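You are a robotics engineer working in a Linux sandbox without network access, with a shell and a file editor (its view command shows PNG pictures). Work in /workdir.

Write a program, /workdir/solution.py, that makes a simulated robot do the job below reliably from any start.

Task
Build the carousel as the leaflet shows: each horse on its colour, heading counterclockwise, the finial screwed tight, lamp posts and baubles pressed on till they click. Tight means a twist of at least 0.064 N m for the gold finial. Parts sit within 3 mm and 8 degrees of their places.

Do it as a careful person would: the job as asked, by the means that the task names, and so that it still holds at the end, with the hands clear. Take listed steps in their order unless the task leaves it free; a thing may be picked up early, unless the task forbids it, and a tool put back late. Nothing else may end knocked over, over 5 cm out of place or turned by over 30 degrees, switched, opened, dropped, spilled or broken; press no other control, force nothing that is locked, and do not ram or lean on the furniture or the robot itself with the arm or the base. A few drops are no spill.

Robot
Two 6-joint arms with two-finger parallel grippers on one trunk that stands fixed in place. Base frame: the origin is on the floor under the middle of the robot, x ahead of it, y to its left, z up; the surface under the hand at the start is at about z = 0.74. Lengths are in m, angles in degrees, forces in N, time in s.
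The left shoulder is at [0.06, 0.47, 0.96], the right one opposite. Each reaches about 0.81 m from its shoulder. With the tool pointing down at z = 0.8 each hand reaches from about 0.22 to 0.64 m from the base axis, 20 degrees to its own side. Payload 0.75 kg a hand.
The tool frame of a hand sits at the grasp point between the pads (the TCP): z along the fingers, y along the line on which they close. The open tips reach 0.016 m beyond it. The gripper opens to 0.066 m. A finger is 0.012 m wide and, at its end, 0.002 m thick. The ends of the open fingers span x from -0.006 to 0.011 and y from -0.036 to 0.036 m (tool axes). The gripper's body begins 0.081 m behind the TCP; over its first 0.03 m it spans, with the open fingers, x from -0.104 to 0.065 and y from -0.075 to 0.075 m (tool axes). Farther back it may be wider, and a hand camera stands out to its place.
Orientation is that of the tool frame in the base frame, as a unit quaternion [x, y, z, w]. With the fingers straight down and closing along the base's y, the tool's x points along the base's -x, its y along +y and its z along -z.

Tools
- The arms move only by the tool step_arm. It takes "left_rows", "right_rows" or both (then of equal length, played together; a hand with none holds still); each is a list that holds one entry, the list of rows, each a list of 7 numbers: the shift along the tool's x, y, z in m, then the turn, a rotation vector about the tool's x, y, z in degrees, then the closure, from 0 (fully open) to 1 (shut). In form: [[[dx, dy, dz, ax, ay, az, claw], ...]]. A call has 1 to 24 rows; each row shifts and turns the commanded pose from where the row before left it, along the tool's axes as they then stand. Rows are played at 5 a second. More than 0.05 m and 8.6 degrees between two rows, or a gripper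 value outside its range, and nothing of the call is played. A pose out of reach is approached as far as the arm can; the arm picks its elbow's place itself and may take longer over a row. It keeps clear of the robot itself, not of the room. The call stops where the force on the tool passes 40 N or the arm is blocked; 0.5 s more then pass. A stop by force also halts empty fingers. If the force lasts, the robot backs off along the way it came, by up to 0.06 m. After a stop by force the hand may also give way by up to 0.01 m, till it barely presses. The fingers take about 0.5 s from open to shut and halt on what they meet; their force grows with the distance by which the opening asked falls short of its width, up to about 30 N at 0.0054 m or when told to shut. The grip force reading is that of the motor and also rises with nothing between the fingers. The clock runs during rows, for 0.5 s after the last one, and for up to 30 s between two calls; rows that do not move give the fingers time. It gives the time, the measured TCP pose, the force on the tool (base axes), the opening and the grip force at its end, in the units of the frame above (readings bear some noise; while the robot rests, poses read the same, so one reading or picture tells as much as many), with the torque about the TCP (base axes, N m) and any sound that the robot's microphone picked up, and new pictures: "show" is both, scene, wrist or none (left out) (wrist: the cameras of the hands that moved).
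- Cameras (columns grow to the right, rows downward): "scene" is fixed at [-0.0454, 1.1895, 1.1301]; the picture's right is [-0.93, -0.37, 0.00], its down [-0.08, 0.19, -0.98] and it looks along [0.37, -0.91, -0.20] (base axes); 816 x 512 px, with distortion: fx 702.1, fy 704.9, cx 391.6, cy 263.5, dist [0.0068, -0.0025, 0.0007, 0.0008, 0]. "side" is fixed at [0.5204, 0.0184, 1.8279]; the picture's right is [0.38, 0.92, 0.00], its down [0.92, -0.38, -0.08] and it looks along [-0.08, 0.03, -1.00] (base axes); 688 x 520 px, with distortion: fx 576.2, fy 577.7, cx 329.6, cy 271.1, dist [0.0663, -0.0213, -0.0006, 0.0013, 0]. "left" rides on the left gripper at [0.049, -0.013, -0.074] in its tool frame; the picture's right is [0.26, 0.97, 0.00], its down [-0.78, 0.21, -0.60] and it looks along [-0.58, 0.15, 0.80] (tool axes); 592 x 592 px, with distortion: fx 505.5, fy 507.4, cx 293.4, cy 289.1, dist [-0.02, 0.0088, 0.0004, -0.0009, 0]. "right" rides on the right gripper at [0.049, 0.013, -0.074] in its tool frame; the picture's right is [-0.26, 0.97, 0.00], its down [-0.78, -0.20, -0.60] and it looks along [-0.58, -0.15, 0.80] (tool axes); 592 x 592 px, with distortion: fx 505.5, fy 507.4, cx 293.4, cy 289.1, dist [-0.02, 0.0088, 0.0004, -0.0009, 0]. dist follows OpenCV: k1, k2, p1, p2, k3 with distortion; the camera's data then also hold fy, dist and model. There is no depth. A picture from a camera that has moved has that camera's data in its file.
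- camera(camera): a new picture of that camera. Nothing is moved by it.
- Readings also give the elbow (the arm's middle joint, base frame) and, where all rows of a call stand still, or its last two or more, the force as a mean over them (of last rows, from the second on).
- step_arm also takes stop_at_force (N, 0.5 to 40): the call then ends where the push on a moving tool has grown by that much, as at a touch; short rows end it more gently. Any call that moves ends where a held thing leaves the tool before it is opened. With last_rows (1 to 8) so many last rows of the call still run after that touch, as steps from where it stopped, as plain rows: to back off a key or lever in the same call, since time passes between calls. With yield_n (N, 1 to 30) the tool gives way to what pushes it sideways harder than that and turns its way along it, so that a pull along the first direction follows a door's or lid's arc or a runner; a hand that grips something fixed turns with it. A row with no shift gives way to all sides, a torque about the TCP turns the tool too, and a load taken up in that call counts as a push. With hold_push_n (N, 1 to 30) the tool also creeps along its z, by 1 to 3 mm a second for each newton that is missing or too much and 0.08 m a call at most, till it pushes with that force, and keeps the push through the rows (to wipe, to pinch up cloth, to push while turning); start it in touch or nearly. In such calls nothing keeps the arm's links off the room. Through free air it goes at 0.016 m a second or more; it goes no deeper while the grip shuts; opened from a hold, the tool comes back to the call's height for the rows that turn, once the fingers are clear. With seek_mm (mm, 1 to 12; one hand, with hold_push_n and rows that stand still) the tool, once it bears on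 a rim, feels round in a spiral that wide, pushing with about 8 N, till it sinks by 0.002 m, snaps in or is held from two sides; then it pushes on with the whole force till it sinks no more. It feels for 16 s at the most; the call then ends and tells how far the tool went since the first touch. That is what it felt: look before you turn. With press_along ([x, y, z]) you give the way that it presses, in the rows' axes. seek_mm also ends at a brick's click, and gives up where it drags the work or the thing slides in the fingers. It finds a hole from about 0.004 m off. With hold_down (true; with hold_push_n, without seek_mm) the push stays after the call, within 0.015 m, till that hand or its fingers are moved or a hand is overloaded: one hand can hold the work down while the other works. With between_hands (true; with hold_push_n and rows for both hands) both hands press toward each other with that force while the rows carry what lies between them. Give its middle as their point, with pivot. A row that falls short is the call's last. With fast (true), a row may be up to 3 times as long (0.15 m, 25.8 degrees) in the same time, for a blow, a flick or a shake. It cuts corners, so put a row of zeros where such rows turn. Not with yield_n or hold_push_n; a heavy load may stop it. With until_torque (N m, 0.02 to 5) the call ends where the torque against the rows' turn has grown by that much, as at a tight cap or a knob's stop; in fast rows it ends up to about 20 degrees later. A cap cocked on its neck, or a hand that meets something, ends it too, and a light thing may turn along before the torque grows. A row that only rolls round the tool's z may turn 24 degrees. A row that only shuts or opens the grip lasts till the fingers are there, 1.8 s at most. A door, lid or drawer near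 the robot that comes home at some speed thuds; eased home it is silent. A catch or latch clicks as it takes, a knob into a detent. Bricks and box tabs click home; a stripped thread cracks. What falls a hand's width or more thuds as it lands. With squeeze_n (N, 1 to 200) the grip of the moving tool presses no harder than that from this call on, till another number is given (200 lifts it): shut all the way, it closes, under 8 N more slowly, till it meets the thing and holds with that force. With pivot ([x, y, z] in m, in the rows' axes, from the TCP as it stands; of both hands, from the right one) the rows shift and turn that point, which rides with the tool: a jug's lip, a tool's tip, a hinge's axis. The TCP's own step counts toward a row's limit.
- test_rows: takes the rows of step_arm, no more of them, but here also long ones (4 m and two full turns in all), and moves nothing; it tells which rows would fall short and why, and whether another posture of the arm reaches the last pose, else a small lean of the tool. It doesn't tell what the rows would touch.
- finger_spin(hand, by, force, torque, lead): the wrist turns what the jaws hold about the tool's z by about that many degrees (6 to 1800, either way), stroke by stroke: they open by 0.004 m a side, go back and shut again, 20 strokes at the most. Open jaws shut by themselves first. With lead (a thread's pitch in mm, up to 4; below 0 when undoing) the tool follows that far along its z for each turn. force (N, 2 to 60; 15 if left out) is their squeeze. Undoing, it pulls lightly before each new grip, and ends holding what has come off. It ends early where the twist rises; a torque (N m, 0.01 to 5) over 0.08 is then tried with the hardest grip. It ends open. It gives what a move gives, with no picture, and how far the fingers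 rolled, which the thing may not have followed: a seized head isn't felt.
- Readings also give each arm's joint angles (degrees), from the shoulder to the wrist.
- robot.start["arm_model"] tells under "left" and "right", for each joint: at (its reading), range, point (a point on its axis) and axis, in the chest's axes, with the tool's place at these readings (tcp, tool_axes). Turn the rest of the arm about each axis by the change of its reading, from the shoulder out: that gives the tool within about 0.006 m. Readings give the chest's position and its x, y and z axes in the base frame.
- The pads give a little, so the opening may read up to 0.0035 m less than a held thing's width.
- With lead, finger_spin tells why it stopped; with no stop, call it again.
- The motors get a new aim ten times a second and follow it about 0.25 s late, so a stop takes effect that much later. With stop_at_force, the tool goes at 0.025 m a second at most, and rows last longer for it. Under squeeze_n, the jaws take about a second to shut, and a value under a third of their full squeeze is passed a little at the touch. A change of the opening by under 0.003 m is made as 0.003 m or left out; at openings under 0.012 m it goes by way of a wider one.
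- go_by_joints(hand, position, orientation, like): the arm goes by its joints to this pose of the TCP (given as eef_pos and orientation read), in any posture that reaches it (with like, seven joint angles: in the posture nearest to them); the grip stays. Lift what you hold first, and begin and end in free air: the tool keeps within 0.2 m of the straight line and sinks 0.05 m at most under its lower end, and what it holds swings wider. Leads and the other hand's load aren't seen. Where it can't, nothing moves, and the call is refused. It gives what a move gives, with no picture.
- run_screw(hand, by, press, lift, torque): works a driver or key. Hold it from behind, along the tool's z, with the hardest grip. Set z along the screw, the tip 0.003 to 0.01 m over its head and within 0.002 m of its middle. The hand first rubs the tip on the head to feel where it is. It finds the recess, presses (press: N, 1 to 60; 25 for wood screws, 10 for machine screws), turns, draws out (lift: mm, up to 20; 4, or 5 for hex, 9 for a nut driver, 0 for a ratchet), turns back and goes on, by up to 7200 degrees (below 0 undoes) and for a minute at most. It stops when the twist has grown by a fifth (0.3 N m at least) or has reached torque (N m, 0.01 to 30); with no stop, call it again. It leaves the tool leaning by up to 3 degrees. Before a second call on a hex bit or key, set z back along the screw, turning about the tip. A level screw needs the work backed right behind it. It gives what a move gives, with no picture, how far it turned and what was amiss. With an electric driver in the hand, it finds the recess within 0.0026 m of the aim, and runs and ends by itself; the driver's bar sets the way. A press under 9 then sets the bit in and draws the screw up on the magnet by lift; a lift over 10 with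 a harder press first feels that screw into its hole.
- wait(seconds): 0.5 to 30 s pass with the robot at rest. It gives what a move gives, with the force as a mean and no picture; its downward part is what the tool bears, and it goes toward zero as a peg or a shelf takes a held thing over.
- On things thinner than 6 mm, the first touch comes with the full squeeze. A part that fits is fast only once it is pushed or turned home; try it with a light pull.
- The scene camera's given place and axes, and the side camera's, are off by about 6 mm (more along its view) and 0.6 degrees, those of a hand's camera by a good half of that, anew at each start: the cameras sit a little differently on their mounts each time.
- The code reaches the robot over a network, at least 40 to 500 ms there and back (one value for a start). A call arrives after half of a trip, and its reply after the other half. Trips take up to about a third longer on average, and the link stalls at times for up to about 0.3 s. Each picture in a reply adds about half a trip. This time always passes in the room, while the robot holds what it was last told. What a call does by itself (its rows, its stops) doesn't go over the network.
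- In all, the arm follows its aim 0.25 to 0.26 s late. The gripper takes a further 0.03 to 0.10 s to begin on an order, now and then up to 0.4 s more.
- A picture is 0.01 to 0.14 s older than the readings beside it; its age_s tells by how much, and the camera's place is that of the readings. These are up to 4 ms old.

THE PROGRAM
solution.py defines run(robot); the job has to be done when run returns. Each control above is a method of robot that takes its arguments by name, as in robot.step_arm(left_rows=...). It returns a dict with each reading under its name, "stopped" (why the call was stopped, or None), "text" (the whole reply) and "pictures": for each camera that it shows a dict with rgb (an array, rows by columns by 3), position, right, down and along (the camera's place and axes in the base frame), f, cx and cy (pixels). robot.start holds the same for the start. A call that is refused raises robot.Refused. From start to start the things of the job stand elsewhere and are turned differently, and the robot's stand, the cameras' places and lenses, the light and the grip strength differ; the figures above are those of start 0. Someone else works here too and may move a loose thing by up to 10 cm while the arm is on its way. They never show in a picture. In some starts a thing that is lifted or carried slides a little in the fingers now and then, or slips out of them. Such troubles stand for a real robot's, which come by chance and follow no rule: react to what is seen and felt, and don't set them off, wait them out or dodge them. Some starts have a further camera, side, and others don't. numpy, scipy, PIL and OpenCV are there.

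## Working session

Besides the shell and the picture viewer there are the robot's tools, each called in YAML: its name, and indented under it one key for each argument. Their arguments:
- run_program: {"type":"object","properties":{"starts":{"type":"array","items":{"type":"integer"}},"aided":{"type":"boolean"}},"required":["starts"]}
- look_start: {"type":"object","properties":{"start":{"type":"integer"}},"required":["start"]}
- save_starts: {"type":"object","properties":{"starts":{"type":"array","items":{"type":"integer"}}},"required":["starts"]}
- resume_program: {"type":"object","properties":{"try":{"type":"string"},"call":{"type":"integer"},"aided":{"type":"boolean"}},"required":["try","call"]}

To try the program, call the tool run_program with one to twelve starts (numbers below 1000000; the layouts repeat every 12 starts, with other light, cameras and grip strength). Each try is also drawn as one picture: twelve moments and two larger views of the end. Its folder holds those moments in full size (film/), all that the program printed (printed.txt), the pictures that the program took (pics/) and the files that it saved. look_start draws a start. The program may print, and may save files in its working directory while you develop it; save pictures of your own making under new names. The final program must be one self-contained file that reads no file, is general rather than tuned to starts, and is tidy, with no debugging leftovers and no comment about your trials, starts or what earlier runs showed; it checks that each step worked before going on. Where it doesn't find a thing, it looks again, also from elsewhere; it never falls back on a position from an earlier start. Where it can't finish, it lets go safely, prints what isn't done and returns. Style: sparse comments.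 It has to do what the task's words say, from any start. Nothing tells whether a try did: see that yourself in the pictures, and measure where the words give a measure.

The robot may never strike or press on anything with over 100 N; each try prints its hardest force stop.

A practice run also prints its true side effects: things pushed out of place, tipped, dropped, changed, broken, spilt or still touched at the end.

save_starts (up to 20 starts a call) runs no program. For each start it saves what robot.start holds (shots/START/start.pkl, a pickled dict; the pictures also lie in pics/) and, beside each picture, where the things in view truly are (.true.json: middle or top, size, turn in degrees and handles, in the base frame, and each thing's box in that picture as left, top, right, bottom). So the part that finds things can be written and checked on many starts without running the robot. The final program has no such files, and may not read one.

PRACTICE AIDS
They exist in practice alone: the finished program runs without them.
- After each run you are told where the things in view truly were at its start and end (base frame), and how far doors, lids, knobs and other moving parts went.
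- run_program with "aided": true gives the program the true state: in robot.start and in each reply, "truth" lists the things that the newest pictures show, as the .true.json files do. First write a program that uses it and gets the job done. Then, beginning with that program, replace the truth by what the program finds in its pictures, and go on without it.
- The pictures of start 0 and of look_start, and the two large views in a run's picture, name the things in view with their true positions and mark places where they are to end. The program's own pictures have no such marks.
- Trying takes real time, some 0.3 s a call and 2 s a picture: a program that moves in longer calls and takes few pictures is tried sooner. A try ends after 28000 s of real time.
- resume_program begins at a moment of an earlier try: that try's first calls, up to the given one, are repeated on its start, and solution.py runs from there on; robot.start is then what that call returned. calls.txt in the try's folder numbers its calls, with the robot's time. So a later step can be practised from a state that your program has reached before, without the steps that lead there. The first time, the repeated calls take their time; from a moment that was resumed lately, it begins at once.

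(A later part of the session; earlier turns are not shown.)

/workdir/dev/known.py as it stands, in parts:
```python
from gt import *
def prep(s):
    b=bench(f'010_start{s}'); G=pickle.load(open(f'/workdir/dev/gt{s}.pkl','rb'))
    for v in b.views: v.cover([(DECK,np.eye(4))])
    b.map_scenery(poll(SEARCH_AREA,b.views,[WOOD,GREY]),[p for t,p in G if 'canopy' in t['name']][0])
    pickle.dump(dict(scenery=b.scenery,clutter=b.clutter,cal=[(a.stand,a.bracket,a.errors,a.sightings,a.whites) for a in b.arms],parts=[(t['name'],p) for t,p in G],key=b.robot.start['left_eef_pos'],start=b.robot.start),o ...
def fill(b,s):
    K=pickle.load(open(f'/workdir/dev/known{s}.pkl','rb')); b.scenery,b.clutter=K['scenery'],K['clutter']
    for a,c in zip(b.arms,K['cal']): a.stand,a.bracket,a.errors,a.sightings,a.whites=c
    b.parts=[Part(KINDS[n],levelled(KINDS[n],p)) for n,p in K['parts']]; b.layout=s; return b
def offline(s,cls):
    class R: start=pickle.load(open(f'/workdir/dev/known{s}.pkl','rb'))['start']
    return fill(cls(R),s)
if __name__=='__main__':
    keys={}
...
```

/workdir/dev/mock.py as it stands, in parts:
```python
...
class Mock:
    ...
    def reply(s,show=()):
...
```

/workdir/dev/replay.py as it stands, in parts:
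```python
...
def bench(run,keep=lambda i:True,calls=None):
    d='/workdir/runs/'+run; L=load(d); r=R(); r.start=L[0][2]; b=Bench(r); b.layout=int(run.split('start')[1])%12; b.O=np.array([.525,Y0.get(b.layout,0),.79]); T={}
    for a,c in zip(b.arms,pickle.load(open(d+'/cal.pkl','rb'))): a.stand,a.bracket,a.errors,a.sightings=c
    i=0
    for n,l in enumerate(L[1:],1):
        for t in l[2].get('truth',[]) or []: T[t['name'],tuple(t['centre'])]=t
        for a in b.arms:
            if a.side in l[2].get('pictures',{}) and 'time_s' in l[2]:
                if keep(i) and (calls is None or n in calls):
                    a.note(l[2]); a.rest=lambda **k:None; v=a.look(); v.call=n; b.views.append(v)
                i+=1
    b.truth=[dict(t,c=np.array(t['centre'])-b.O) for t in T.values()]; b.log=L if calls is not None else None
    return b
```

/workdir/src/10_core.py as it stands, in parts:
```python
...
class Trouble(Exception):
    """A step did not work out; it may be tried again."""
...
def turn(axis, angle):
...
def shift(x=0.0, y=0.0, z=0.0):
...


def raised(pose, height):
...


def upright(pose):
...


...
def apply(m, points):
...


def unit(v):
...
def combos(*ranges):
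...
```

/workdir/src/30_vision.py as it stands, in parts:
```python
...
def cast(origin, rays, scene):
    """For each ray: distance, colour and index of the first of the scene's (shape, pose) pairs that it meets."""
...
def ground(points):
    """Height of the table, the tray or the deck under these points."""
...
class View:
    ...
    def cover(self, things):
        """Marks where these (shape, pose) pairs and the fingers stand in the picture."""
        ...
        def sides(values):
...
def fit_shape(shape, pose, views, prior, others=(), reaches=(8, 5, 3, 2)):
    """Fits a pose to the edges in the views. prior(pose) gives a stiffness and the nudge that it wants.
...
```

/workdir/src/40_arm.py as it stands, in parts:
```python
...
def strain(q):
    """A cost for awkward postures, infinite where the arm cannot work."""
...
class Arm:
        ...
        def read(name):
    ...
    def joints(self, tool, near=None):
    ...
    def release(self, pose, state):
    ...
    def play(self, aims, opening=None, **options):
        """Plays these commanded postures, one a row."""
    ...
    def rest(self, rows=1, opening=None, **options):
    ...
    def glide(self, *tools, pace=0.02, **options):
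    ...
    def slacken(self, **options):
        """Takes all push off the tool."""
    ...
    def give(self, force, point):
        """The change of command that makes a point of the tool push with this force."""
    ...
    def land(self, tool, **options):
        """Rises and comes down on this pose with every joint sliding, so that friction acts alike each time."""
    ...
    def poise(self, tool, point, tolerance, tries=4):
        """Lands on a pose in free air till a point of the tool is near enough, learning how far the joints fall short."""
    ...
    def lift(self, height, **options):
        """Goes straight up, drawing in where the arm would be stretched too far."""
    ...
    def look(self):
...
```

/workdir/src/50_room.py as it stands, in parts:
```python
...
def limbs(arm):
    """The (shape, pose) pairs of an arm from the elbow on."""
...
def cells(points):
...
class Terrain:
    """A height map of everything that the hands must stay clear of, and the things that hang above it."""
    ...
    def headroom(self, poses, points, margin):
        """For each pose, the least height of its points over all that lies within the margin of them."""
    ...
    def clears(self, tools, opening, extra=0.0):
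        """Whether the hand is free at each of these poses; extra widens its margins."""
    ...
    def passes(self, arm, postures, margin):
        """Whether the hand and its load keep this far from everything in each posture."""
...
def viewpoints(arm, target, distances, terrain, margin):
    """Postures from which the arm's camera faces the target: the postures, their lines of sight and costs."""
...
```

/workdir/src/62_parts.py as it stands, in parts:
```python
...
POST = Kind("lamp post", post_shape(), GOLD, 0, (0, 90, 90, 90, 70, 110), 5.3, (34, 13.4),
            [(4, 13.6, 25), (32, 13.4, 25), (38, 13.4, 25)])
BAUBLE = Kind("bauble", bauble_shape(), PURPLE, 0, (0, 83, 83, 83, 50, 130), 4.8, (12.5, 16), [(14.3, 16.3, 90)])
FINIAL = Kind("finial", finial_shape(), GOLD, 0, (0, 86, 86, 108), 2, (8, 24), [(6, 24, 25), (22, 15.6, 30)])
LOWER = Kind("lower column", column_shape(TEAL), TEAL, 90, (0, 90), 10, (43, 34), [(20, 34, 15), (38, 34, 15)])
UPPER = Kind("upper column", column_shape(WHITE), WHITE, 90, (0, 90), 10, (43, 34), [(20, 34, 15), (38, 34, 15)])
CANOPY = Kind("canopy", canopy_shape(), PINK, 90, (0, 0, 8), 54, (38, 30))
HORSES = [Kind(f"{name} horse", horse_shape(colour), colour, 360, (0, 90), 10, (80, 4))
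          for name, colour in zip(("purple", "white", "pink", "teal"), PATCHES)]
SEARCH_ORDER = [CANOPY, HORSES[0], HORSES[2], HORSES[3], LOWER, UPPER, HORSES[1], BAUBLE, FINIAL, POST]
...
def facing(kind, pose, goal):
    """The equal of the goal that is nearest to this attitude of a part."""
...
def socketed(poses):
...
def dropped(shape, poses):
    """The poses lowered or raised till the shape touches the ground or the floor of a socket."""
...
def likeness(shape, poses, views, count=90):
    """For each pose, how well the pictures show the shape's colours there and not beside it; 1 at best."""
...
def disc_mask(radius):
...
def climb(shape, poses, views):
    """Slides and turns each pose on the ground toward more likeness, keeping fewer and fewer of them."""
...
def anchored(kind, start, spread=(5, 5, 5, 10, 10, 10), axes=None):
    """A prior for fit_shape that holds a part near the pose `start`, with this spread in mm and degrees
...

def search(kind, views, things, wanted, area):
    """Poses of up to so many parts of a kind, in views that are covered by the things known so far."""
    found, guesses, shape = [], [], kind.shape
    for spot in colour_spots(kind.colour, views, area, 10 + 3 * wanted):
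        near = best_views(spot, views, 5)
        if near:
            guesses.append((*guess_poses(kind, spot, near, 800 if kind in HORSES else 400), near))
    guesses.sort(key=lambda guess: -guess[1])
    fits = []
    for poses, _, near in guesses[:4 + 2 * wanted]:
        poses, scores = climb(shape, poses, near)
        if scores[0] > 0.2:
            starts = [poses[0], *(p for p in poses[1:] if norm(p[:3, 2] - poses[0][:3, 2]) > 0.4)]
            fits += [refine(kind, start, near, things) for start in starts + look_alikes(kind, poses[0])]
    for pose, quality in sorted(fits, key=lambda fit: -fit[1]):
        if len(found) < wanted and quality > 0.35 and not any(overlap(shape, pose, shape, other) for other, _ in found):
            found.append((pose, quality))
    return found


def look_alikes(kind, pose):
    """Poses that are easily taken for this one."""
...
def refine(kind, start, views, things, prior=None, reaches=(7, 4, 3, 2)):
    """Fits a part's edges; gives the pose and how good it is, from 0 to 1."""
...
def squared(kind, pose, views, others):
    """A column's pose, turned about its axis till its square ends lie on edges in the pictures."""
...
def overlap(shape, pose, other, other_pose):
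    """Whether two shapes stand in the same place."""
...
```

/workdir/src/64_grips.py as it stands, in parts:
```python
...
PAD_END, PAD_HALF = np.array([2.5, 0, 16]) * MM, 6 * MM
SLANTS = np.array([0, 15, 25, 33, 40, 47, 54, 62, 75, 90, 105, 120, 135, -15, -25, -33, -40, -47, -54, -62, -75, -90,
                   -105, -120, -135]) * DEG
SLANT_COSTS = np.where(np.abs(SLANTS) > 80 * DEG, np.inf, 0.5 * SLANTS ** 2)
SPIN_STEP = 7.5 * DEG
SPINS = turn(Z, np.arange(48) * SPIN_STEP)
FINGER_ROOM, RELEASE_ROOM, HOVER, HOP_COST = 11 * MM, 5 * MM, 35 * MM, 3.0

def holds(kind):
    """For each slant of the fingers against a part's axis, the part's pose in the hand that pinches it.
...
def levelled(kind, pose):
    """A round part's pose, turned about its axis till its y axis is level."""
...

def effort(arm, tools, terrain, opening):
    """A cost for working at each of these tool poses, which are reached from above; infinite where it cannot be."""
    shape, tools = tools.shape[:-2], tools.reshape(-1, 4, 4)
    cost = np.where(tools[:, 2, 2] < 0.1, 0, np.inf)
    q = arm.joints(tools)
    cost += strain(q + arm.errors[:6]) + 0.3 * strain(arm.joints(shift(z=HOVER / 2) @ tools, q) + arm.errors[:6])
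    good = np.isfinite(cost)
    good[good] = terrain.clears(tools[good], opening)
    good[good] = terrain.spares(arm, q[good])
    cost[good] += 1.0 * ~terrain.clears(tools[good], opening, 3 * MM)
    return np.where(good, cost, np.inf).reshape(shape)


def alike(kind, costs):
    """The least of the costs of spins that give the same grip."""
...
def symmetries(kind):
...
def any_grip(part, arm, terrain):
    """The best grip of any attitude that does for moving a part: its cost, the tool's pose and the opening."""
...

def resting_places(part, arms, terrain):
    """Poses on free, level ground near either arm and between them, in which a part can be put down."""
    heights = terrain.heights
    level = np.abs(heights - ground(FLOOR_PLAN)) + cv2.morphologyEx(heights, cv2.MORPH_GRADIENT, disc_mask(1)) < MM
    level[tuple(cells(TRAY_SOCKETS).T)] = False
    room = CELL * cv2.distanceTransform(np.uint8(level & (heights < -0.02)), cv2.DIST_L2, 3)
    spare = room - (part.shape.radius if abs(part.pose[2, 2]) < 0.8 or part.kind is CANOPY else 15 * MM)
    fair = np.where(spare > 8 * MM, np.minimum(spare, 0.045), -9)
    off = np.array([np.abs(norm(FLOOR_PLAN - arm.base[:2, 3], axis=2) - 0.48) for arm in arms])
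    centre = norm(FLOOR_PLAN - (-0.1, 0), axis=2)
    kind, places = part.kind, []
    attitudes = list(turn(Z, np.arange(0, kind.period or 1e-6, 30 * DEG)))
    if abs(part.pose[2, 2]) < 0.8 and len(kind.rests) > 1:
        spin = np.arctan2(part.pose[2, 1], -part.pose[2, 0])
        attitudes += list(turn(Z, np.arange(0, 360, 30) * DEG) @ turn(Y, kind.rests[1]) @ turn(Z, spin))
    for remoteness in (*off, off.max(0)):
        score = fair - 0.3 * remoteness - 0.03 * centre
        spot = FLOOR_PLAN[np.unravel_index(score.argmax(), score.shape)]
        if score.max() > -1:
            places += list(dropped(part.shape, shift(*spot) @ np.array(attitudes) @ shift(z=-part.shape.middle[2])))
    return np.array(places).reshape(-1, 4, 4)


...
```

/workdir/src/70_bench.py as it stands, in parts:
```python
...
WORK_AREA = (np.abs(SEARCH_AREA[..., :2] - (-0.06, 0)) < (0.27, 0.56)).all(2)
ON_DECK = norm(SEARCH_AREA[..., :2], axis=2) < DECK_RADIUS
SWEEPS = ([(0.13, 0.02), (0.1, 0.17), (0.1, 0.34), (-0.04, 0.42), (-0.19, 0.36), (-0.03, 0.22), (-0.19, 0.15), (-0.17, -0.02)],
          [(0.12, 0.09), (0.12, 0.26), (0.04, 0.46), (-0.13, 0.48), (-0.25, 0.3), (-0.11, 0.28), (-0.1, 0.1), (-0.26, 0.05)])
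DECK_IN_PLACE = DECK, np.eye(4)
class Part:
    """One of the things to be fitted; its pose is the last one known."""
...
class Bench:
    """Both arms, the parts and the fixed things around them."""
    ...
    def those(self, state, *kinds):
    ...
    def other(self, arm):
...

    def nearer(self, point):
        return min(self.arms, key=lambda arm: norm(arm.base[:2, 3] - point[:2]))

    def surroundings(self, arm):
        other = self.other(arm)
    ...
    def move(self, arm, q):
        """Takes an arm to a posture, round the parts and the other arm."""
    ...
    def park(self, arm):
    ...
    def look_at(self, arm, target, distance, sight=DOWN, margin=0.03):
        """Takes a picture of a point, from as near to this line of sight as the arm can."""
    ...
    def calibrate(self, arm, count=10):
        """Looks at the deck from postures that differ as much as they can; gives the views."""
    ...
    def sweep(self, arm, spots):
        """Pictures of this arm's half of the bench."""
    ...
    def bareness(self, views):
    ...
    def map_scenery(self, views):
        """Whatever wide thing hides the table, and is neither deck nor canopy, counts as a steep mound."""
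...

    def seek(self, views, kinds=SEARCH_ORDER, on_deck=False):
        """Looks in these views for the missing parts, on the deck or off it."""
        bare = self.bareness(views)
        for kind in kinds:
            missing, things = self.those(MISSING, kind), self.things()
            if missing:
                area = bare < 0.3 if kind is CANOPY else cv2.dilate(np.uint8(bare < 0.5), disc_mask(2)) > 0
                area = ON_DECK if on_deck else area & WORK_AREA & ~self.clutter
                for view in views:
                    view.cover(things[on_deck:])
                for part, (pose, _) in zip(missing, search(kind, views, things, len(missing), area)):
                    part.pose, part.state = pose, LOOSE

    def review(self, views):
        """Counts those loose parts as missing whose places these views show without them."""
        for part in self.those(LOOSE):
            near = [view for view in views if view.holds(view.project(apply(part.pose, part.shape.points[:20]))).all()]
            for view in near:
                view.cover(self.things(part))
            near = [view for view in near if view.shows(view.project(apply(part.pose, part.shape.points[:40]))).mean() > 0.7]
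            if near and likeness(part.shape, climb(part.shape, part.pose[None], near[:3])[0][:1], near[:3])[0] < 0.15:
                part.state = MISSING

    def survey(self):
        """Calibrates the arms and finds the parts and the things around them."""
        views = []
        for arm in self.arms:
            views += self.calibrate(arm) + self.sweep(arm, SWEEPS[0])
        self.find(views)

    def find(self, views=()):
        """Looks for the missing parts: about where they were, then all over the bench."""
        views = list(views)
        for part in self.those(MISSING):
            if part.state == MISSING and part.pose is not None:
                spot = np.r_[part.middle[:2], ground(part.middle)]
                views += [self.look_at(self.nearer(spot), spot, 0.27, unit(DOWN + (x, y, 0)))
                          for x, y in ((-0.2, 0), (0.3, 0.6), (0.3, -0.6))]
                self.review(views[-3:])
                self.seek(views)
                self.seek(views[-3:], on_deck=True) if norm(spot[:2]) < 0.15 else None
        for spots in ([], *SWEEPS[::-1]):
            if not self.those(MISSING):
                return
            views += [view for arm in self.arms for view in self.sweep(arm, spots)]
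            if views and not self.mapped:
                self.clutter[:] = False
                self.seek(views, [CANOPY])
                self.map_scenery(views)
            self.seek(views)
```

```bash
cd /workdir; python3 - <<'EOF'
import re
p='src/70_bench.py'; s=open(p).read()
i=s.index("    def survey(self):")
s=s[:i]+'''    def survey(self):
        """Calibrates the arms and finds the parts and the things around them."""
        views = []
        for arm in self.arms:
            views += self.calibrate(arm) + self.sweep(arm, SWEEPS[0])
        self.map_bench(views)
        if self.those(MISSING):
            self.map_bench(views + [view for arm in self.arms for view in self.sweep(arm, SWEEPS[1])])

    def map_bench(self, views):
        self.seek(views, [CANOPY])
        self.map_scenery(views)
        self.seek(views)

    def find(self):
        """Looks for the missing parts: about where they were, then all over the bench."""
        views = []
        for part in self.those(MISSING):
            if part.state == MISSING and part.pose is not None:
                spot = np.r_[part.middle[:2], ground(part.middle)]
                near = [self.look_at(self.nearer(spot), spot, 0.27, unit(DOWN + (x, y, 0)))
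                        for x, y in ((-0.2, 0), (0.3, 0.6), (0.3, -0.6))]
                self.review(near)
                self.seek(near)
                views += near
        for spots in SWEEPS:
            if self.those(MISSING):
                views += [view for arm in self.arms for view in self.sweep(arm, spots)]
                self.review(views)
                self.seek(views)
'''
s=s.replace('''    def nearer(self, point):
        return min(self.arms, key=lambda arm: norm(arm.base[:2, 3] - point[:2]))
''','''    def nearer(self, point):
        """The free arm, or the one that is nearer to this point."""
        return min(self.arms, key=lambda arm: (arm.part is not None, norm(arm.base[:2, 3] - point[:2])))
''')
i=s.index("    def seek(self"); j=s.index("    def review(")
s=s[:i]+'''    def seek(self, views, kinds=SEARCH_ORDER):
        """Looks in these views for the missing parts, first off the deck and then on it."""
        bare = self.bareness(views)
        busy = (cv2.dilate(np.uint8(bare < 0.5), disc_mask(2)) > 0) & ~self.clutter
        for on_deck, kind in itertools.product((False, True), kinds):
            missing, things = self.those(MISSING, kind), self.things()
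            if missing:
                area = ON_DECK if on_deck else WORK_AREA & (bare < 0.3 if kind is CANOPY else busy)
                for view in views:
                    view.cover(things[on_deck:])
                found = search(kind, views, things, len(missing), area, 0.55 if on_deck else 0.35)
                for part, pose in zip(missing, found):
                    part.pose, part.state = pose, LOOSE

'''+s[j:]
open(p,'w').write(s)

p='src/62_parts.py'; s=open(p).read()
s=s.replace("def search(kind, views, things, wanted, area):","def search(kind, views, things, wanted, area, least):")
s=s.replace('''        if len(found) < wanted and quality > 0.35 and not any(overlap(shape, pose, shape, other) for other, _ in found):
            found.append((pose, quality))
''','''        if len(found) < wanted and quality > least and not any(overlap(shape, pose, shape, other) for other in found):
            found.append(pose)
''')
open(p,'w').write(s)

p='src/64_grips.py'; s=open(p).read()
s=s.replace("def effort(arm, tools, terrain, opening):","def effort(arm, tools, terrain, opening, rise=HOVER / 2):")
s=s.replace("strain(arm.joints(shift(z=HOVER / 2) @ tools, q)","strain(arm.joints(raised(tools, rise), q)")
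s=s.replace("FINGER_ROOM, RELEASE_ROOM, HOVER, HOP_COST = 11 * MM, 5 * MM, 35 * MM, 3.0","FINGER_ROOM, RELEASE_ROOM, HOVER, LINE_UP = np.array([11, 5, 35, 12]) * MM\nHOP_COST = 3.0")
i=s.index("def resting_places(")
s=s[:i]+'''def efforts(kind, poses, arms, terrain, room, rise=HOVER / 2):
    """The effort for each arm, pose of a part, slant and spin."""
    tools = poses[:, None, None] @ SPINS @ inv(holds(kind))[:, None]
    return np.array([effort(arm, tools, terrain, kind.width + room, rise) for arm in arms])


def best_grip(part, arms, terrain, ahead=0.0, onward=0.5):
    """The cheapest grip on a part: its cost, the arm, the tool's pose and the opening.

    `ahead` holds the costs that follow each arm, slant and spin, and `onward` the cost that follows an odd grip."""
    kind, options = part.kind, []
    pose = levelled(kind, part.pose)
    tools = pose @ SPINS @ inv(holds(kind))[:, None]
    for room, penalty in ((FINGER_ROOM, 0), (7 * MM, 0.7)):
        costs = efforts(kind, pose[None], arms, terrain, room)[:, 0] + ahead + 6 * np.abs(tools[..., 2, 1]) + penalty
        side, slant, spin = np.unravel_index(costs.argmin(), costs.shape)
        options.append((costs.min(), arms[side], tools[slant, spin], kind.width + room))
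    if min(option[0] for option in options) > onward + 1.5:
        for arm in arms:
            cost, tool, opening = any_grip(part, arm, terrain)
            options.append((cost + onward, arm, tool, opening))
    return min(options, key=lambda option: option[0])


def best_pose(arm, poses, terrain, room, extra=0.0, rise=HOVER / 2):
    """Of these poses for the part in the hand and their equals, the cheapest: its cost, index and pose."""
    if not len(poses):
        return np.inf, None, None
    poses = poses[:, None] @ symmetries(arm.part.kind)
    costs = effort(arm, poses @ inv(arm.hold), terrain, arm.opening + room, rise) + np.reshape(extra, (-1, 1))
    index = np.unravel_index(costs.argmin(), costs.shape)
    return costs[index], index[0], poses[index]


def free_spots(radius, arms, terrain):
    """Places on free, level ground near either arm and between them."""
    heights = terrain.heights
    level = np.abs(heights - ground(FLOOR_PLAN)) + cv2.morphologyEx(heights, cv2.MORPH_GRADIENT, disc_mask(1)) < MM
    level[tuple(cells(TRAY_SOCKETS).T)] = False
    spare = CELL * cv2.distanceTransform(np.uint8(level & (heights < -0.02)), cv2.DIST_L2, 3) - radius
    fair = np.where(spare > 8 * MM, np.minimum(spare, 0.045), -9) - 0.03 * norm(FLOOR_PLAN - (-0.1, 0), axis=2)
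    off = np.array([np.abs(norm(FLOOR_PLAN - arm.base[:2, 3], axis=2) - 0.48) for arm in arms])
    scores = [fair - 0.3 * remoteness for remoteness in (*off, off.max(0))]
    return [FLOOR_PLAN[np.unravel_index(score.argmax(), score.shape)] for score in scores if score.max() > -1]


def resting_places(part, arms, terrain):
    """Poses in which a part can be put down: standing, and lying if it lies now."""
    kind, lying = part.kind, abs(part.pose[2, 2]) < 0.8
    attitudes = list(turn(Z, np.arange(0, kind.period or 1e-6, 30 * DEG)))
    if lying and kind is not CANOPY:
        spin = np.arctan2(part.pose[2, 1], -part.pose[2, 0])
        attitudes += list(turn(Z, np.arange(0, 360, 30) * DEG) @ turn(Y, kind.rests[1]) @ turn(Z, spin))
    spots = free_spots(kind.shape.radius if lying or kind is CANOPY else 20 * MM, arms, terrain)
    places = [shift(*spot) @ attitude @ shift(z=-kind.shape.middle[2]) for spot in spots for attitude in attitudes]
    return dropped(kind.shape, np.reshape(places, (-1, 4, 4)))


class Route:
    """The cheapest way to get a part to one of the goals, by putting it down and taking it anew where need be."""

    def __init__(self, part, goals, arms, terrain):
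        kind = part.kind
        self.places = resting_places(part, arms, terrain)
        rests = alike(kind, efforts(kind, self.places, arms, terrain, FINGER_ROOM))
        ahead = alike(kind, efforts(kind, goals, arms, terrain, RELEASE_ROOM, kind.mouth + LINE_UP)).min(1)
        ahead = ahead + SLANT_COSTS[:, None]
        wobbly = (self.places[:, 2, 2] > 0.9) * (kind is POST) * 2.0
        for _ in range(3):
            self.worth = (rests + ahead[:, None]).min((0, 2, 3), initial=np.inf) + HOP_COST + wobbly
            ahead = np.minimum(ahead, (rests + self.worth[:, None, None]).min(1, initial=np.inf))
        self.cost, self.arm, self.tool, self.opening = best_grip(
            part, arms, terrain, np.tile(ahead, len(SPINS) // ahead.shape[2]), self.worth.min(initial=np.inf) + 0.5)


def longest_stroke(arm, pose, hold, terrain):
    """The longest row of hand poses that turns the finial clockwise where it stands."""
    tools = np.tile(pose @ SPINS[::-1] @ inv(hold), (2, 1, 1))
    costs, q = effort(arm, tools, terrain, FINIAL.width + FINGER_ROOM), arm.joints(tools)
    best, first = slice(0, 0), 0
    for last in range(len(tools)):
        if costs[last] > 2.5:
            first = last + 1
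        elif np.abs(q[last] - q[last - 1]).max() > 20 * DEG:
            first = last
        if best.stop - best.start < last + 1 - first <= 22:
            best = slice(first, last + 1)
    return tools[best]


def remoteness(spots, arms, terrain):
    """For each of these spots on the ground, how far a small part has to be pushed from there till a hand gets at it."""
    lean, spin = combos((25, 35, 45, 55), (0, 180)) * DEG
    free = terrain.height(spots, 7.5 * MM) < spots[:, 2] + MM
    easy, distance = np.zeros(len(spots), bool), np.inf
    for arm in arms:
        outward = (spots - arm.base[:3, 3])[:, :2]
        tools = (shift(*spots.T) @ turn(Z, np.arctan2(*outward.T[::-1])))[free, None] @ shift(z=19 * MM) @ turn(
            Y, np.pi - lean) @ turn(Z, spin) @ shift(*-PAD_END / 3)
        easy[free] |= effort(arm, tools, terrain, 30 * MM).min(1) < 1.2
        distance = np.minimum(distance, norm(outward, axis=1))
    tree = cKDTree(spots[free])
    ways = np.ones(len(spots))
    if easy.any():
        ways[free] = dijkstra(tree.sparse_distance_matrix(tree, 9 * MM), indices=np.flatnonzero(easy[free]), min_only=True)
    return np.where(free, np.minimum(ways, 1) + 0.6 * distance, np.inf)


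def pushes(part, rake, arms, terrain):
    """Pushes on a part with the foot of the shape `rake`: the rake's first poses, their shifts and their costs."""
    spots = part.middle[:2] + combos(*[np.arange(-27, 28) * 6 * MM] * 2).T
    spots = np.c_[spots, ground(spots)]
    costs = remoteness(spots, arms, terrain)
    spots, costs = spots[np.isfinite(costs)], costs[np.isfinite(costs)]
    heading, yaw, length = combos(np.arange(0, 360, 10) * DEG, np.arange(4) * 90 * DEG, np.array([12, 22, 34]) * MM)
    ways = turn(Z, heading)[:, :3, 0]
    points = apply(part.pose, part.shape.points[:250])
    middle = np.r_[part.middle[:2], ground(part.middle)]
    behind = ((points - middle) @ ways.T).min(0) - np.where(np.cos(2 * yaw) > 0, 12, 9) * MM
    starts = shift(*(middle + behind[:, None] * ways + (0, 0, 4 * MM)).T) @ turn(Z, heading + yaw)
    shifts = ways * (length + 4 * MM)[:, None]
    good = np.ones(len(ways), bool)
    for share in np.linspace(0, 1, 5):
        good &= terrain.headroom(shift(*share * shifts.T) @ starts, rake.points, 3 * MM) > MM
        good &= terrain.headroom(shift(*(ways * (share * length + 3 * MM)[:, None]).T), points, 0) > -3 * MM
    ends = middle + ways * length[:, None]
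    good &= ground(ends) == middle[2]
    return starts[good], shifts[good], 200 * costs[cKDTree(spots).query(ends[good])[1]]
'''
open(p,'w').write(s)
EOF
cat > src/80_hands.py <<'EOF'

# ---------------------------------------------------------------- picking up and putting down

RESTING_SPREAD, HELD_SPREAD = (6, 6, 1.5, 2, 2, 15), (3, 0.5, 3, 3, 10, 3)
PINCH = shift(PAD_END[0], 0, 10 * MM)


def best_fit(fits):
    return max(fits, key=lambda fit: fit[1])


class Hands(Bench):
    """Picks parts up, measures how they sit in the hand and puts them down."""

    def measure(self, part, pose, views, spread=(3, 3, 3, 5, 5, 5)):
        """Fits a part to close views, from about this pose; gives the pose and how good it is."""
        kind, things = part.kind, self.things(part)
        if kind is LOWER or kind is UPPER and part.state != FITTED:
            pose = refine(kind, pose, views, things, anchored(kind, pose, spread), (10, 6, 4))[0]
            pose, spread = squared(kind, pose, views, things), (*spread[:5], 0.7)
        starts = pose @ turn(Z, np.array([0, -6, 6] if kind is CANOPY else [0]) * DEG)
        return best_fit(refine(kind, start, views, things, anchored(kind, start, spread), (10, 6, 4, 3, 2, 2))
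                        for start in starts)

    def sight(self, part, views):
        """Sets a loose part's pose right by close views."""
        kind, things = part.kind, self.things(part)
        for view in views:
            view.cover(things)
        near = climb(part.shape, part.pose[None], views)[0][0]
        fits = [refine(kind, start, views, things, anchored(kind, start, RESTING_SPREAD), (12, 7, 4, 3, 2))
                for start in (part.pose, near, *look_alikes(kind, near))]
        pose, quality = best_fit([(fits[0][0], fits[0][1] + 0.04), *fits])
        if quality < 0.47:
            part.state = MISSING
            raise Trouble(f"the {kind.name} is not where it was")
        part.pose = facing(kind, part.pose, pose)

    def examine(self, column):
        """Finds out how the square ends of a loose column are turned."""
        if socketed(column.pose):
            column.pose = shift(*column.pose[:3, 3])
            return
        arm, end = self.nearer(column.middle), column.pose[:3, 3]
        toward = unit(column.pose[:2, 2] + 0.3 * (end - arm.base[:3, 3])[:2])
        views = [self.look_at(arm, end, 0.18, unit(turn(Z, side * 40 * DEG)[:3, :2] @ toward + 0.6 * DOWN), 0.02)
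                 for side in (-1, 1)]
        self.sight(column, views)
        column.pose = self.measure(column, column.pose, views, (2, 2, 1, 2, 2, 5))[0]

    def lookout(self, arm, tool):
        """A posture short of a grip from which the camera sees the part."""
        tools = raised(tool @ shift(z=-0.04), np.arange(0.01, 0.12, 0.01))
        q = arm.joints(tools, arm.joints(tool))
        free = self.terrain().passes(arm, q, 12 * MM) & (norm(arm.tool(q) - tools, axis=(1, 2)) < 0.02)
        if not free.any():
            raise Trouble("there is no room above the part")
        return q[free.argmax()]

    def grasp(self, arm, part, tool, opening):
        """Takes a part with this pose of the hand and lifts it; False if a close look shows that it lies otherwise."""
        self.park(self.other(arm))
        arm.rest(2, FULL_OPENING)
        self.move(arm, self.lookout(arm, tool))
        known, middle = part.pose, shift(*part.shape.middle)
        self.sight(part, [arm.look()])
        if (norm(gap(known @ middle, part.pose @ middle).reshape(2, 3), axis=1) > (5 * MM, 10 * DEG)).any():
            return False
        tool = part.pose @ inv(known) @ tool
        above = max(arm.tool()[2, 3] - tool[2, 3], 0.02)
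        arm.glide(raised(tool, above), raised(tool, 15 * MM), opening=opening)
        arm.poise(raised(tool, 5 * MM), PAD_END, 2 * MM, 2)
        arm.land(tool)
        hold, planned = inv(arm.tool()) @ part.pose, inv(tool) @ part.pose
        arm.rest(5, 0)
        arm.part, arm.hold, part.state = part, shift(y=(planned - hold)[1, 3]) @ hold, HELD
        arm.lift(above)
        self.feel_hold(arm)
        return True

    def refit_hold(self, arm, views, fit):
        """Measures how the part sits in the hand, even if it has slid or swung there; gives how good that is."""
        fits = [fit(arm.held())]
        if fits[0][1] < 0.6:
            x, z, swing = RANDOM.normal(0, (5 * MM, 5 * MM, 25 * DEG), (1500, 3)).T
            poses = arm.tool() @ PINCH @ shift(x, 0, z) @ turn(Y, swing) @ inv(PINCH) @ arm.hold
            fits += [fit(pose) for pose in poses[np.argsort(-likeness(arm.part.shape, poses, views))[:3]]]
        pose, quality = best_fit([(fits[0][0], fits[0][1] + 0.03), *fits])
        if quality < 0.35:
            raise Trouble(f"the {arm.part.kind.name} does not sit well in the hand")
        arm.hold = inv(arm.tool()) @ pose

    def feel_hold(self, arm):
        """Measures the hold with the hand's own camera."""
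        view, kind = arm.look(), arm.part.kind
        view.cover([])
        self.refit_hold(arm, [view], lambda start: refine(
            kind, start, [view], [], anchored(kind, start, HELD_SPREAD, arm.tool() @ PINCH), (16, 10, 6, 4, 3)))

    def hover(self, arm, tool):
        """Brings a hand over this pose, as high as suits the arm."""
        self.park(self.other(arm))
        heights = np.linspace(HOVER, LINE_UP, 5)
        q = arm.joints(raised(tool, heights), arm.joints(tool))
        self.move(arm, q[np.argmin(np.minimum(strain(q + arm.errors[:6]), 9) - 40 * heights)])

    def let_go(self, arm, pose, state):
        arm.slacken()
        width, terrain = max(arm.opening + MM, arm.part.kind.width), self.terrain()
        rooms = [room for room in (16 * MM, FINGER_ROOM) if terrain.clears(raised(arm.tool(), 4 * MM)[None], width + room)]
        arm.release(pose, state)
        arm.rest(3, width + max(rooms + [RELEASE_ROOM]))
        arm.lift(HOVER, pace=0.01)

    def put_down(self, arm, pose):
        tool = pose @ inv(arm.hold)
        self.hover(arm, tool)
        arm.poise(raised(tool, 7 * MM), PAD_END, 2 * MM, 2)
        arm.land(raised(tool, -3.5 * MM))
        self.let_go(arm, pose, LOOSE)

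    def set_aside(self, arm):
        """Puts the part in this hand down in the open: at rest if that can be done, or else as it hangs."""
        part, terrain = arm.part, self.terrain()
        part.pose = arm.held()
        places = resting_places(part, self.arms, terrain)
        cost, _, place = best_pose(arm, places, terrain, FINGER_ROOM, 2.0 * (part.kind is POST) * places[:, 2, 2])
        if not np.isfinite(cost):
            attitudes = turn(Z, np.arange(0, 360, 30) * DEG) @ turn(Y, np.pi) @ arm.hold
            places = [shift(*spot) @ a for spot in free_spots(part.shape.radius, self.arms, terrain) for a in attitudes]
            places = raised(dropped(part.shape, np.reshape(places, (-1, 4, 4))), np.array([[0], [6], [12]]) * MM)
            cost, _, place = best_pose(arm, places.reshape(-1, 4, 4), terrain, FINGER_ROOM, 300 * places[..., 2, 3])
        if not np.isfinite(cost):
            raise Trouble(f"there is no place to put the {part.kind.name} down")
        self.put_down(arm, place)

    def fetch(self, part, goals):
        """Ends with the part in a hand that can bring it to one of the goals; gives that arm."""
        for _ in range(7):
            terrain = self.terrain(part)
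            route = Route(part, goals, self.arms, terrain)
            if not np.isfinite(route.cost):
                raise Trouble(f"no hand can bring the {part.kind.name} to its place")
            if self.grasp(route.arm, part, route.tool, route.opening):
                direct = best_pose(route.arm, goals, terrain, RELEASE_ROOM, rise=part.kind.mouth + LINE_UP)[0]
                onward, _, place = best_pose(route.arm, route.places, terrain, FINGER_ROOM, route.worth)
                if np.isfinite(direct) and direct < onward + 1:
                    return route.arm
                if np.isfinite(onward):
                    self.put_down(route.arm, place)
                else:
                    self.set_aside(route.arm)
        raise Trouble(f"the {part.kind.name} does not come into a useful grip")
EOF
cat > src/85_fitting.py <<'EOF'

# ---------------------------------------------------------------- fitting parts

AIM_SPOTS = combos(*[np.arange(-2, 2.01, 0.1) * MM] * 2).T
THUMB_GAP, FINIAL_SQUEEZE, FINIAL_TORQUE, THREAD = 5 * MM, 14, 0.08, 6 * MM


def bell(offsets, spread):
    return np.exp(-0.5 * (offsets ** 2).sum(-1) / spread ** 2)


class Seat:
    """The place of a part on the deck, or on the part that carries it."""

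    def __init__(self, offset, carrier=None):
        self.offset, self.carrier = offset, carrier

    @property
    def base(self):
        return (self.carrier.shape, self.carrier.pose) if self.carrier else DECK_IN_PLACE

    @property
    def pose(self):
        return self.base[1] @ self.offset


class Fitter(Hands):
    """Sets parts into their seats with one hand while the other hand's camera watches."""

    def watch_posts(self, watcher, points):
        """Two postures from which the free arm's camera sees these points from different sides."""
        blockers, middle = self.things() + limbs(self.other(watcher)), points.mean(0)
        q, sights, cost = viewpoints(watcher, middle, (0.15, 0.18, 0.22, 0.27), self.surroundings(watcher), 22 * MM)
        if not len(q):
            raise Trouble(f"the {watcher.side} camera cannot be brought there")
        eyes = (watcher.tool(q) @ watcher.mount)[:, :3, 3]
        hidden = np.mean([cast(p, unit(eyes - p), blockers)[0] < norm(eyes - p, axis=1) for p in points], 0)
        cost = 0.3 * cost + 8 * hidden + 10 * norm(eyes - middle, axis=1) + 8 * (sights[:, 2] + 0.5) ** 2
        level = unit(sights[:, :2])
        pairs = cost + cost[:, None] + 4 * (level @ level.T) ** 2 + 0.1 * norm(q - q[:, None], axis=2)
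        return sorted(q[list(np.unravel_index(pairs.argmin(), pairs.shape))], key=lambda post: norm(post - watcher.q))

    def witness(self, watcher):
        view = watcher.look()
        view.screens += limbs(self.other(watcher))[:3]
        view.cover([])
        return view

    def register(self, views, seat):
        """Sets the poses of these views right by the thing that bears the seat."""
        if seat.carrier and seat.carrier.kind is CANOPY:
            seat.carrier.pose = self.measure(seat.carrier, seat.carrier.pose, views, (1, 1, 0.3, 1, 1, 5))[0]
        shape, pose = seat.base
        others = [thing for thing in self.things() if thing[0] is not shape] + sum(map(burden, self.arms), [])
        stiffness = np.diag(np.repeat([1 / (1.5 * MM), 1 / (0.5 * DEG)], 3) ** 2)
        for view in views:
            seen, view.met, _, _ = fit_shape(shape, pose, [view], lambda p: (stiffness, gap(p, pose)), others, (10, 6, 4, 3, 2, 2))
            view.pose = pose @ inv(seen) @ view.pose
            view.screens = [(screen, pose @ inv(seen) @ place) for screen, place in view.screens]
        return views

    def watch(self, watcher, points, seat):
        views = []
        for q in self.watch_posts(watcher, points):
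            self.move(watcher, q)
            views.append(self.witness(watcher))
        return self.register(views, seat)

    def approach(self, arm, seat):
        kind = arm.part.kind
        cost, _, goal = best_pose(arm, seat.pose[None], self.terrain(), 2 * MM, rise=kind.mouth + LINE_UP)
        if not np.isfinite(cost):
            raise Trouble(f"the {kind.name} cannot be brought to its place in this grip")
        self.hover(arm, raised(goal, kind.mouth) @ inv(arm.hold))

    def line_up(self, arm, seat):
        """Holds the part just over its seat and has the other hand measure how it sits; gives its goal."""
        part, mouth = arm.part, arm.part.kind.mouth
        arm.glide(raised(facing(part.kind, arm.held(), seat.pose), mouth + LINE_UP) @ inv(arm.hold))
        views = self.watch(self.other(arm), apply(seat.pose, [(0, 0, mouth + z * MM) for z in (0, 12, 24)]), seat)
        self.refit_hold(arm, views, lambda start: self.measure(part, start, views))
        return facing(part.kind, arm.held(), seat.pose)

    def peck(self, arm, goal, tries=6):
        """Sets the part lightly on the likeliest spots, one after the other, till it sinks in."""
        mouth, foot = raised(goal, arm.part.kind.mouth), arm.hold[:3, 3]
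        bite = min(2.2 * MM, 0.6 * arm.part.kind.mouth)
        arm.poise(raised(mouth, 4 * MM) @ inv(arm.hold), foot, 0.8 * MM, 3)
        odds, drift = bell(AIM_SPOTS, 0.5 * MM), np.zeros(2)
        for _ in range(tries):
            spot = AIM_SPOTS[cv2.GaussianBlur(odds.reshape(41, 41), (0, 0), 3).argmax()]
            arm.land(shift(*spot - drift, -2.8 * MM) @ mouth @ inv(arm.hold))
            offset = (arm.held() - mouth)[:3, 3]
            if -bite - 0.2 * MM < offset[2] < -0.6 * MM:
                arm.play([arm.aim + arm.give(1.5 * DOWN, foot)] * 2)
            if (arm.held() - mouth)[2, 3] < -bite:
                return True
            drift += 0.4 * (offset[:2] - spot)
            odds *= 1 - 0.9 * bell(AIM_SPOTS - offset[:2], 0.33 * MM)
        return False

    def enter(self, arm, seat):
        """Gets the part's foot through the mouth of its seat; gives the pose that the arm is to take it to."""
        kind = arm.part.kind
        self.approach(arm, seat)
        for _ in range(6):
            goal = self.line_up(arm, seat)
            if norm(gap(arm.held(), goal)[3:]) > 7 * DEG:
                arm.lift(LINE_UP)
                self.approach(arm, seat)
            elif self.peck(arm, goal):
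                views, held = self.register([self.witness(self.other(arm))], seat), arm.held()
                pose, quality = refine(kind, held, views, self.things(), anchored(kind, held, (1, 1, 3, 4, 4, 1)))
                if quality > 0.3 and (pose - seat.pose)[2, 3] < max(kind.mouth - 1.2 * MM, 1.2 * MM):
                    return shift(*(held - goal)[:2, 3]) @ goal
        raise Trouble(f"the {kind.name} does not go in")

    def sink(self, arm, goal):
        """Slides a part down into its seat."""
        for height in np.arange(0, arm.part.kind.mouth, 12 * MM)[::-1]:
            arm.glide(raised(goal, height) @ inv(arm.hold), pace=4 * MM)
            if (arm.held() - goal)[2, 3] > height + 12 * MM:
                break
        arm.play([arm.aim + arm.give(2 * DOWN, arm.hold[:3, 3])] * 2)
        if (arm.held() - goal)[2, 3] > 6 * MM:
            raise Trouble(f"the {arm.part.kind.name} sticks")

    def clicks(self):
        return sum("snap" in sound for arm in self.arms for sound in arm.sounds)

    def press(self, arm, point, floor, clicks):
        """Presses harder and harder with a point of the tool, till there is one more click or it sinks to the floor."""
        aim = arm.aim
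        for force in range(6, 40, 3):
            if self.clicks() > clicks or apply(arm.tool(), [point])[0, 2] < floor:
                break
            arm.play([aim + arm.give(force * DOWN, point)] * 2)

    def thumb(self, part):
        """Presses a part home with the fingertips on its top."""
        top, clicks = raised(part.pose, 2 * part.shape.middle[2] - MM), self.clicks()
        corners = shift(*PAD_END) @ shift(-5 * MM * np.clip(SLANTS / (15 * DEG), -1, 1))
        tools = top @ SPINS @ inv(corners @ turn(Y, np.pi - SLANTS))[:, None]
        costs = np.array([effort(arm, tools, self.terrain(part), THUMB_GAP) for arm in self.arms]) + 3 * SLANT_COSTS[:, None]
        if not np.isfinite(costs.min()):
            raise Trouble(f"no hand gets at the top of the {part.kind.name}")
        side, slant, spin = np.unravel_index(costs.argmin(), costs.shape)
        arm, tool, point = self.arms[side], tools[slant, spin], corners[slant, :3, 3]
        self.hover(arm, tool)
        arm.rest(4, THUMB_GAP)
        arm.poise(raised(tool, 6 * MM), point, 0.8 * MM)
        arm.land(raised(tool, -2 * MM))
        self.press(arm, point, top[2, 3] - 9 * MM, clicks)
        arm.slacken()
        arm.lift(HOVER)

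    def inspect(self, part, seat):
        """Measures a part that has been let go; gives how far it is from its seat, as a nudge."""
        watcher = min(self.arms, key=lambda arm: -norm(arm.tool()[:2, 3] - part.pose[:2, 3]))
        views = self.watch(watcher, apply(part.pose, part.shape.points[:5]), seat)
        part.pose, quality = self.measure(part, part.pose, views, (1.5, 1.5, 2, 4, 4, 5))
        if quality < 0.35:
            part.state = MISSING
            raise Trouble(f"the {part.kind.name} is not in its place")
        middle = shift(*part.shape.middle)
        return gap(facing(part.kind, part.pose, seat.pose) @ middle, part.pose @ middle)

    def screw(self, finial, seat):
        """Turns the finial down, stroke by stroke, till two strokes in a row end at the torque."""
        terrain, opening = self.terrain(finial), FINIAL.width + FINGER_ROOM
        home = raised(upright(seat.pose), -THREAD)
        arm, tools = max(((arm, longest_stroke(arm, raised(home, 2 * MM), hold, terrain))
                          for hold in holds(FINIAL)[::-1] for arm in self.arms), key=lambda stroke: len(stroke[1]))
        if len(tools) < 5:
            raise Trouble("no hand can turn the finial")
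        stops, idle, stopped = 0, 0.0, True
        for _ in range(int(12 * len(SPINS) / len(tools))):
            if stopped:
                start = raised(tools[0], finial.pose[2, 3] - home[2, 3])
                arm.rest(2, opening)
                self.hover(arm, start)
                arm.poise(raised(start, 8 * MM), PAD_END, 1.5 * MM, 3)
                arm.land(start)
            pose, quality = self.measure(finial, finial.pose, [self.witness(arm)], (1.5, 1.5, 2, 2, 2, 2))
            if quality < 0.35:
                raise Trouble("the finial is not to be seen")
            left = np.clip(pose[2, 3] - home[2, 3], 0, THREAD)
            finial.pose, stroke = raised(home, left), raised(tools, left - MM)
            stopped = self.twist_once(arm, stroke, FINIAL_SQUEEZE + 4 * min(idle // (3 * np.pi), 2))
            arm.rest(2, opening, squeeze_n=200)
            if stopped:
                arm.lift(HOVER)
            else:
                arm.glide(*raised(stroke[::-1], MM))
            stops = (stops + 1) * stopped
            idle += (left < 1.5 * MM) * len(tools) * SPIN_STEP
            if stops >= 2 and left < 2 * MM:
                return
        raise Trouble("the finial does not get tight")

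    def twist_once(self, arm, stroke, squeeze):
        """Grips the finial and turns it; True if the stroke ended at the torque."""
        arm.rest(4, 0, squeeze_n=squeeze)
        if abs(arm.opening - 23 * MM) > 2.4 * MM:
            arm.rest(2, FINIAL.width + FINGER_ROOM, squeeze_n=200)
            raise Trouble("the fingers have missed the finial")
        arm.glide(*stroke[1:], until_torque=FINIAL_TORQUE)
        return bool(arm.reply["stopped"])
EOF
cat > src/90_builder.py <<'EOF'

# ---------------------------------------------------------------- the leaflet

QUARTERS = turn(Z, np.arange(4) * 90 * DEG)
# The kind of part, the kind that carries it and its pose on that. The canopy is set a little ahead,
# as screwing the finial down takes up the play of the columns.
STEPS = [*((POST, None, QUARTERS[k] @ shift(47 * MM, 47 * MM)) for k in (0, 3, 1, 2)),
         *((HORSES[k], None, QUARTERS[k] @ shift(48 * MM, 0, -10 * MM) @ QUARTERS[1]) for k in (0, 1, 3, 2)),
         (LOWER, None, shift(z=-10 * MM)),
         (UPPER, LOWER, shift(z=40 * MM)),
         (CANOPY, UPPER, shift(z=50 * MM) @ turn(Z, 2.5 * DEG)),
         (FINIAL, CANOPY, shift(z=46 * MM + THREAD)),
         *((BAUBLE, CANOPY, QUARTERS[k] @ shift(54 * MM, 0, 21.7 * MM)) for k in (0, 1, 3, 2))]
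AWKWARD = 7


def built_before(kind):
    """The (shape, pose) pairs of all that will stand when the last part of this kind is fetched."""
    last = max(index for index, step in enumerate(STEPS) if step[0] is kind)
    things, poses = [DECK_IN_PLACE], {None: np.eye(4)}
    for fitted, carrier, offset in STEPS[:last]:
        poses[fitted] = poses[carrier] @ offset
        things.append((fitted.shape, poses[fitted]))
    return things


class Builder(Fitter):
    """Works through the leaflet's steps."""

    def __init__(self, robot):
        super().__init__(robot)
        self.done, self.clicks_before, self.tight = 0, 0, False

    def grip_cost(self, part, terrain=None):
        return best_grip(part, self.arms, terrain or self.terrain(part))[0]

    def move_aside(self, part):
        _, arm, tool, opening = best_grip(part, self.arms, self.terrain(part))
        if self.grasp(arm, part, tool, opening):
            self.set_aside(arm)

    def rake(self, part):
        """Pushes a part that no hand gets at into the open, with the foot of a horse."""
        horses = [horse for horse in self.those(LOOSE, *HORSES) if horse is not part and self.grip_cost(horse) < AWKWARD]
        if not horses:
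            raise Trouble(f"no hand gets at the {part.kind.name}")
        base = self.nearer(part.middle).base[:2, 3]
        horse, arm = min(horses, key=lambda h: abs(norm(h.middle[:2] - base) - 0.45) - h.pose[2, 2]), None
        for _ in range(12):
            terrain = self.terrain(part, horse)
            starts, shifts, costs = pushes(part, horse.shape, self.arms, terrain)
            if not len(starts):
                raise Trouble(f"the {part.kind.name} cannot be pushed")
            fresh, arm = arm is None, arm or self.fetch(horse, starts[np.argsort(costs)[:8]])
            cost, index, start = best_pose(arm, starts, terrain, 0, costs)
            if not np.isfinite(cost):
                raise Trouble(f"the {part.kind.name} cannot be pushed with this grip")
            self.hover(arm, start @ inv(arm.hold))
            if fresh:
                self.line_up(arm, Seat(raised(start, 8 * MM)))
                self.park(self.other(arm))
            arm.poise(raised(start, 6 * MM) @ inv(arm.hold), arm.hold[:3, 3], 1.5 * MM, 3)
            arm.land(start @ inv(arm.hold))
            arm.glide(shift(*shifts[index]) @ start @ inv(arm.hold), pace=4 * MM)
            arm.lift(HOVER)
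            part.pose, part.state = shift(*shifts[index]) @ part.pose, MISSING
            self.find()
            if part.state != LOOSE or self.grip_cost(part) < AWKWARD - 2:
                break
        self.set_aside(arm)

    def open_up(self, part):
        """Makes a part easier to get at, by moving a neighbour that is in the way or else by raking it out."""
        neighbours = [p for p in self.those(LOOSE) if p is not part and self.grip_cost(p) < AWKWARD]
        cost, _, tool, opening = best_grip(part, self.arms, self.terrain(part, *neighbours))
        blockers = [p for p in neighbours if cost < AWKWARD
                    and not Terrain(self.scenery - 1, [(p.shape, p.pose)]).clears(tool[None], opening, 3 * MM)]
        if blockers:
            self.move_aside(min(blockers, key=lambda p: norm(p.middle - part.middle)))
        else:
            self.rake(part)

    def make_way(self):
        """Moves the parts away that no hand would get at once the carousel is growing."""
        for _ in range(16):
            shut_in = [part for part in self.those(LOOSE)
                       if self.grip_cost(part, Terrain(self.scenery, built_before(part.kind))) > AWKWARD]
            if not shut_in:
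                return
            cost, part = min(((self.grip_cost(part), part) for part in shut_in), key=lambda option: option[0])
            if cost < AWKWARD:
                self.move_aside(part)
            else:
                self.open_up(part)

    def choose(self, kind, seat):
        """The loose part of this kind that is best brought to the seat."""
        for _ in range(4):
            parts = self.those(LOOSE, kind)
            if not parts:
                raise Trouble(f"no {kind.name} is to be found")
            cost, part = min(((self.grip_cost(part), part) for part in parts), key=lambda option: option[0])
            if np.isfinite(cost):
                return part
            self.open_up(part)
        raise Trouble(f"no hand gets at the {kind.name}")

    def set_in(self, kind, seat):
        """Fetches a part and leaves it in its seat."""
        part = self.choose(kind, seat)
        if kind in (LOWER, UPPER):
            self.examine(part)
        arm = self.fetch(part, seat.pose[None])
        self.clicks_before = self.clicks()
        goal = self.enter(arm, seat)
        if kind in (POST, BAUBLE):
            arm.glide(goal @ inv(arm.hold), pace=4 * MM)
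            self.press(arm, arm.hold[:3, 3], goal[2, 3] - 5 * MM, self.clicks_before)
        else:
            self.sink(arm, goal)
        self.let_go(arm, facing(kind, goal, seat.pose), FITTED)
        return part

    def step(self, kind, carrier, offset):
        """Does one step of the leaflet, or what is left of it, and checks it."""
        seat = Seat(offset, carrier and self.those(FITTED, carrier)[0])
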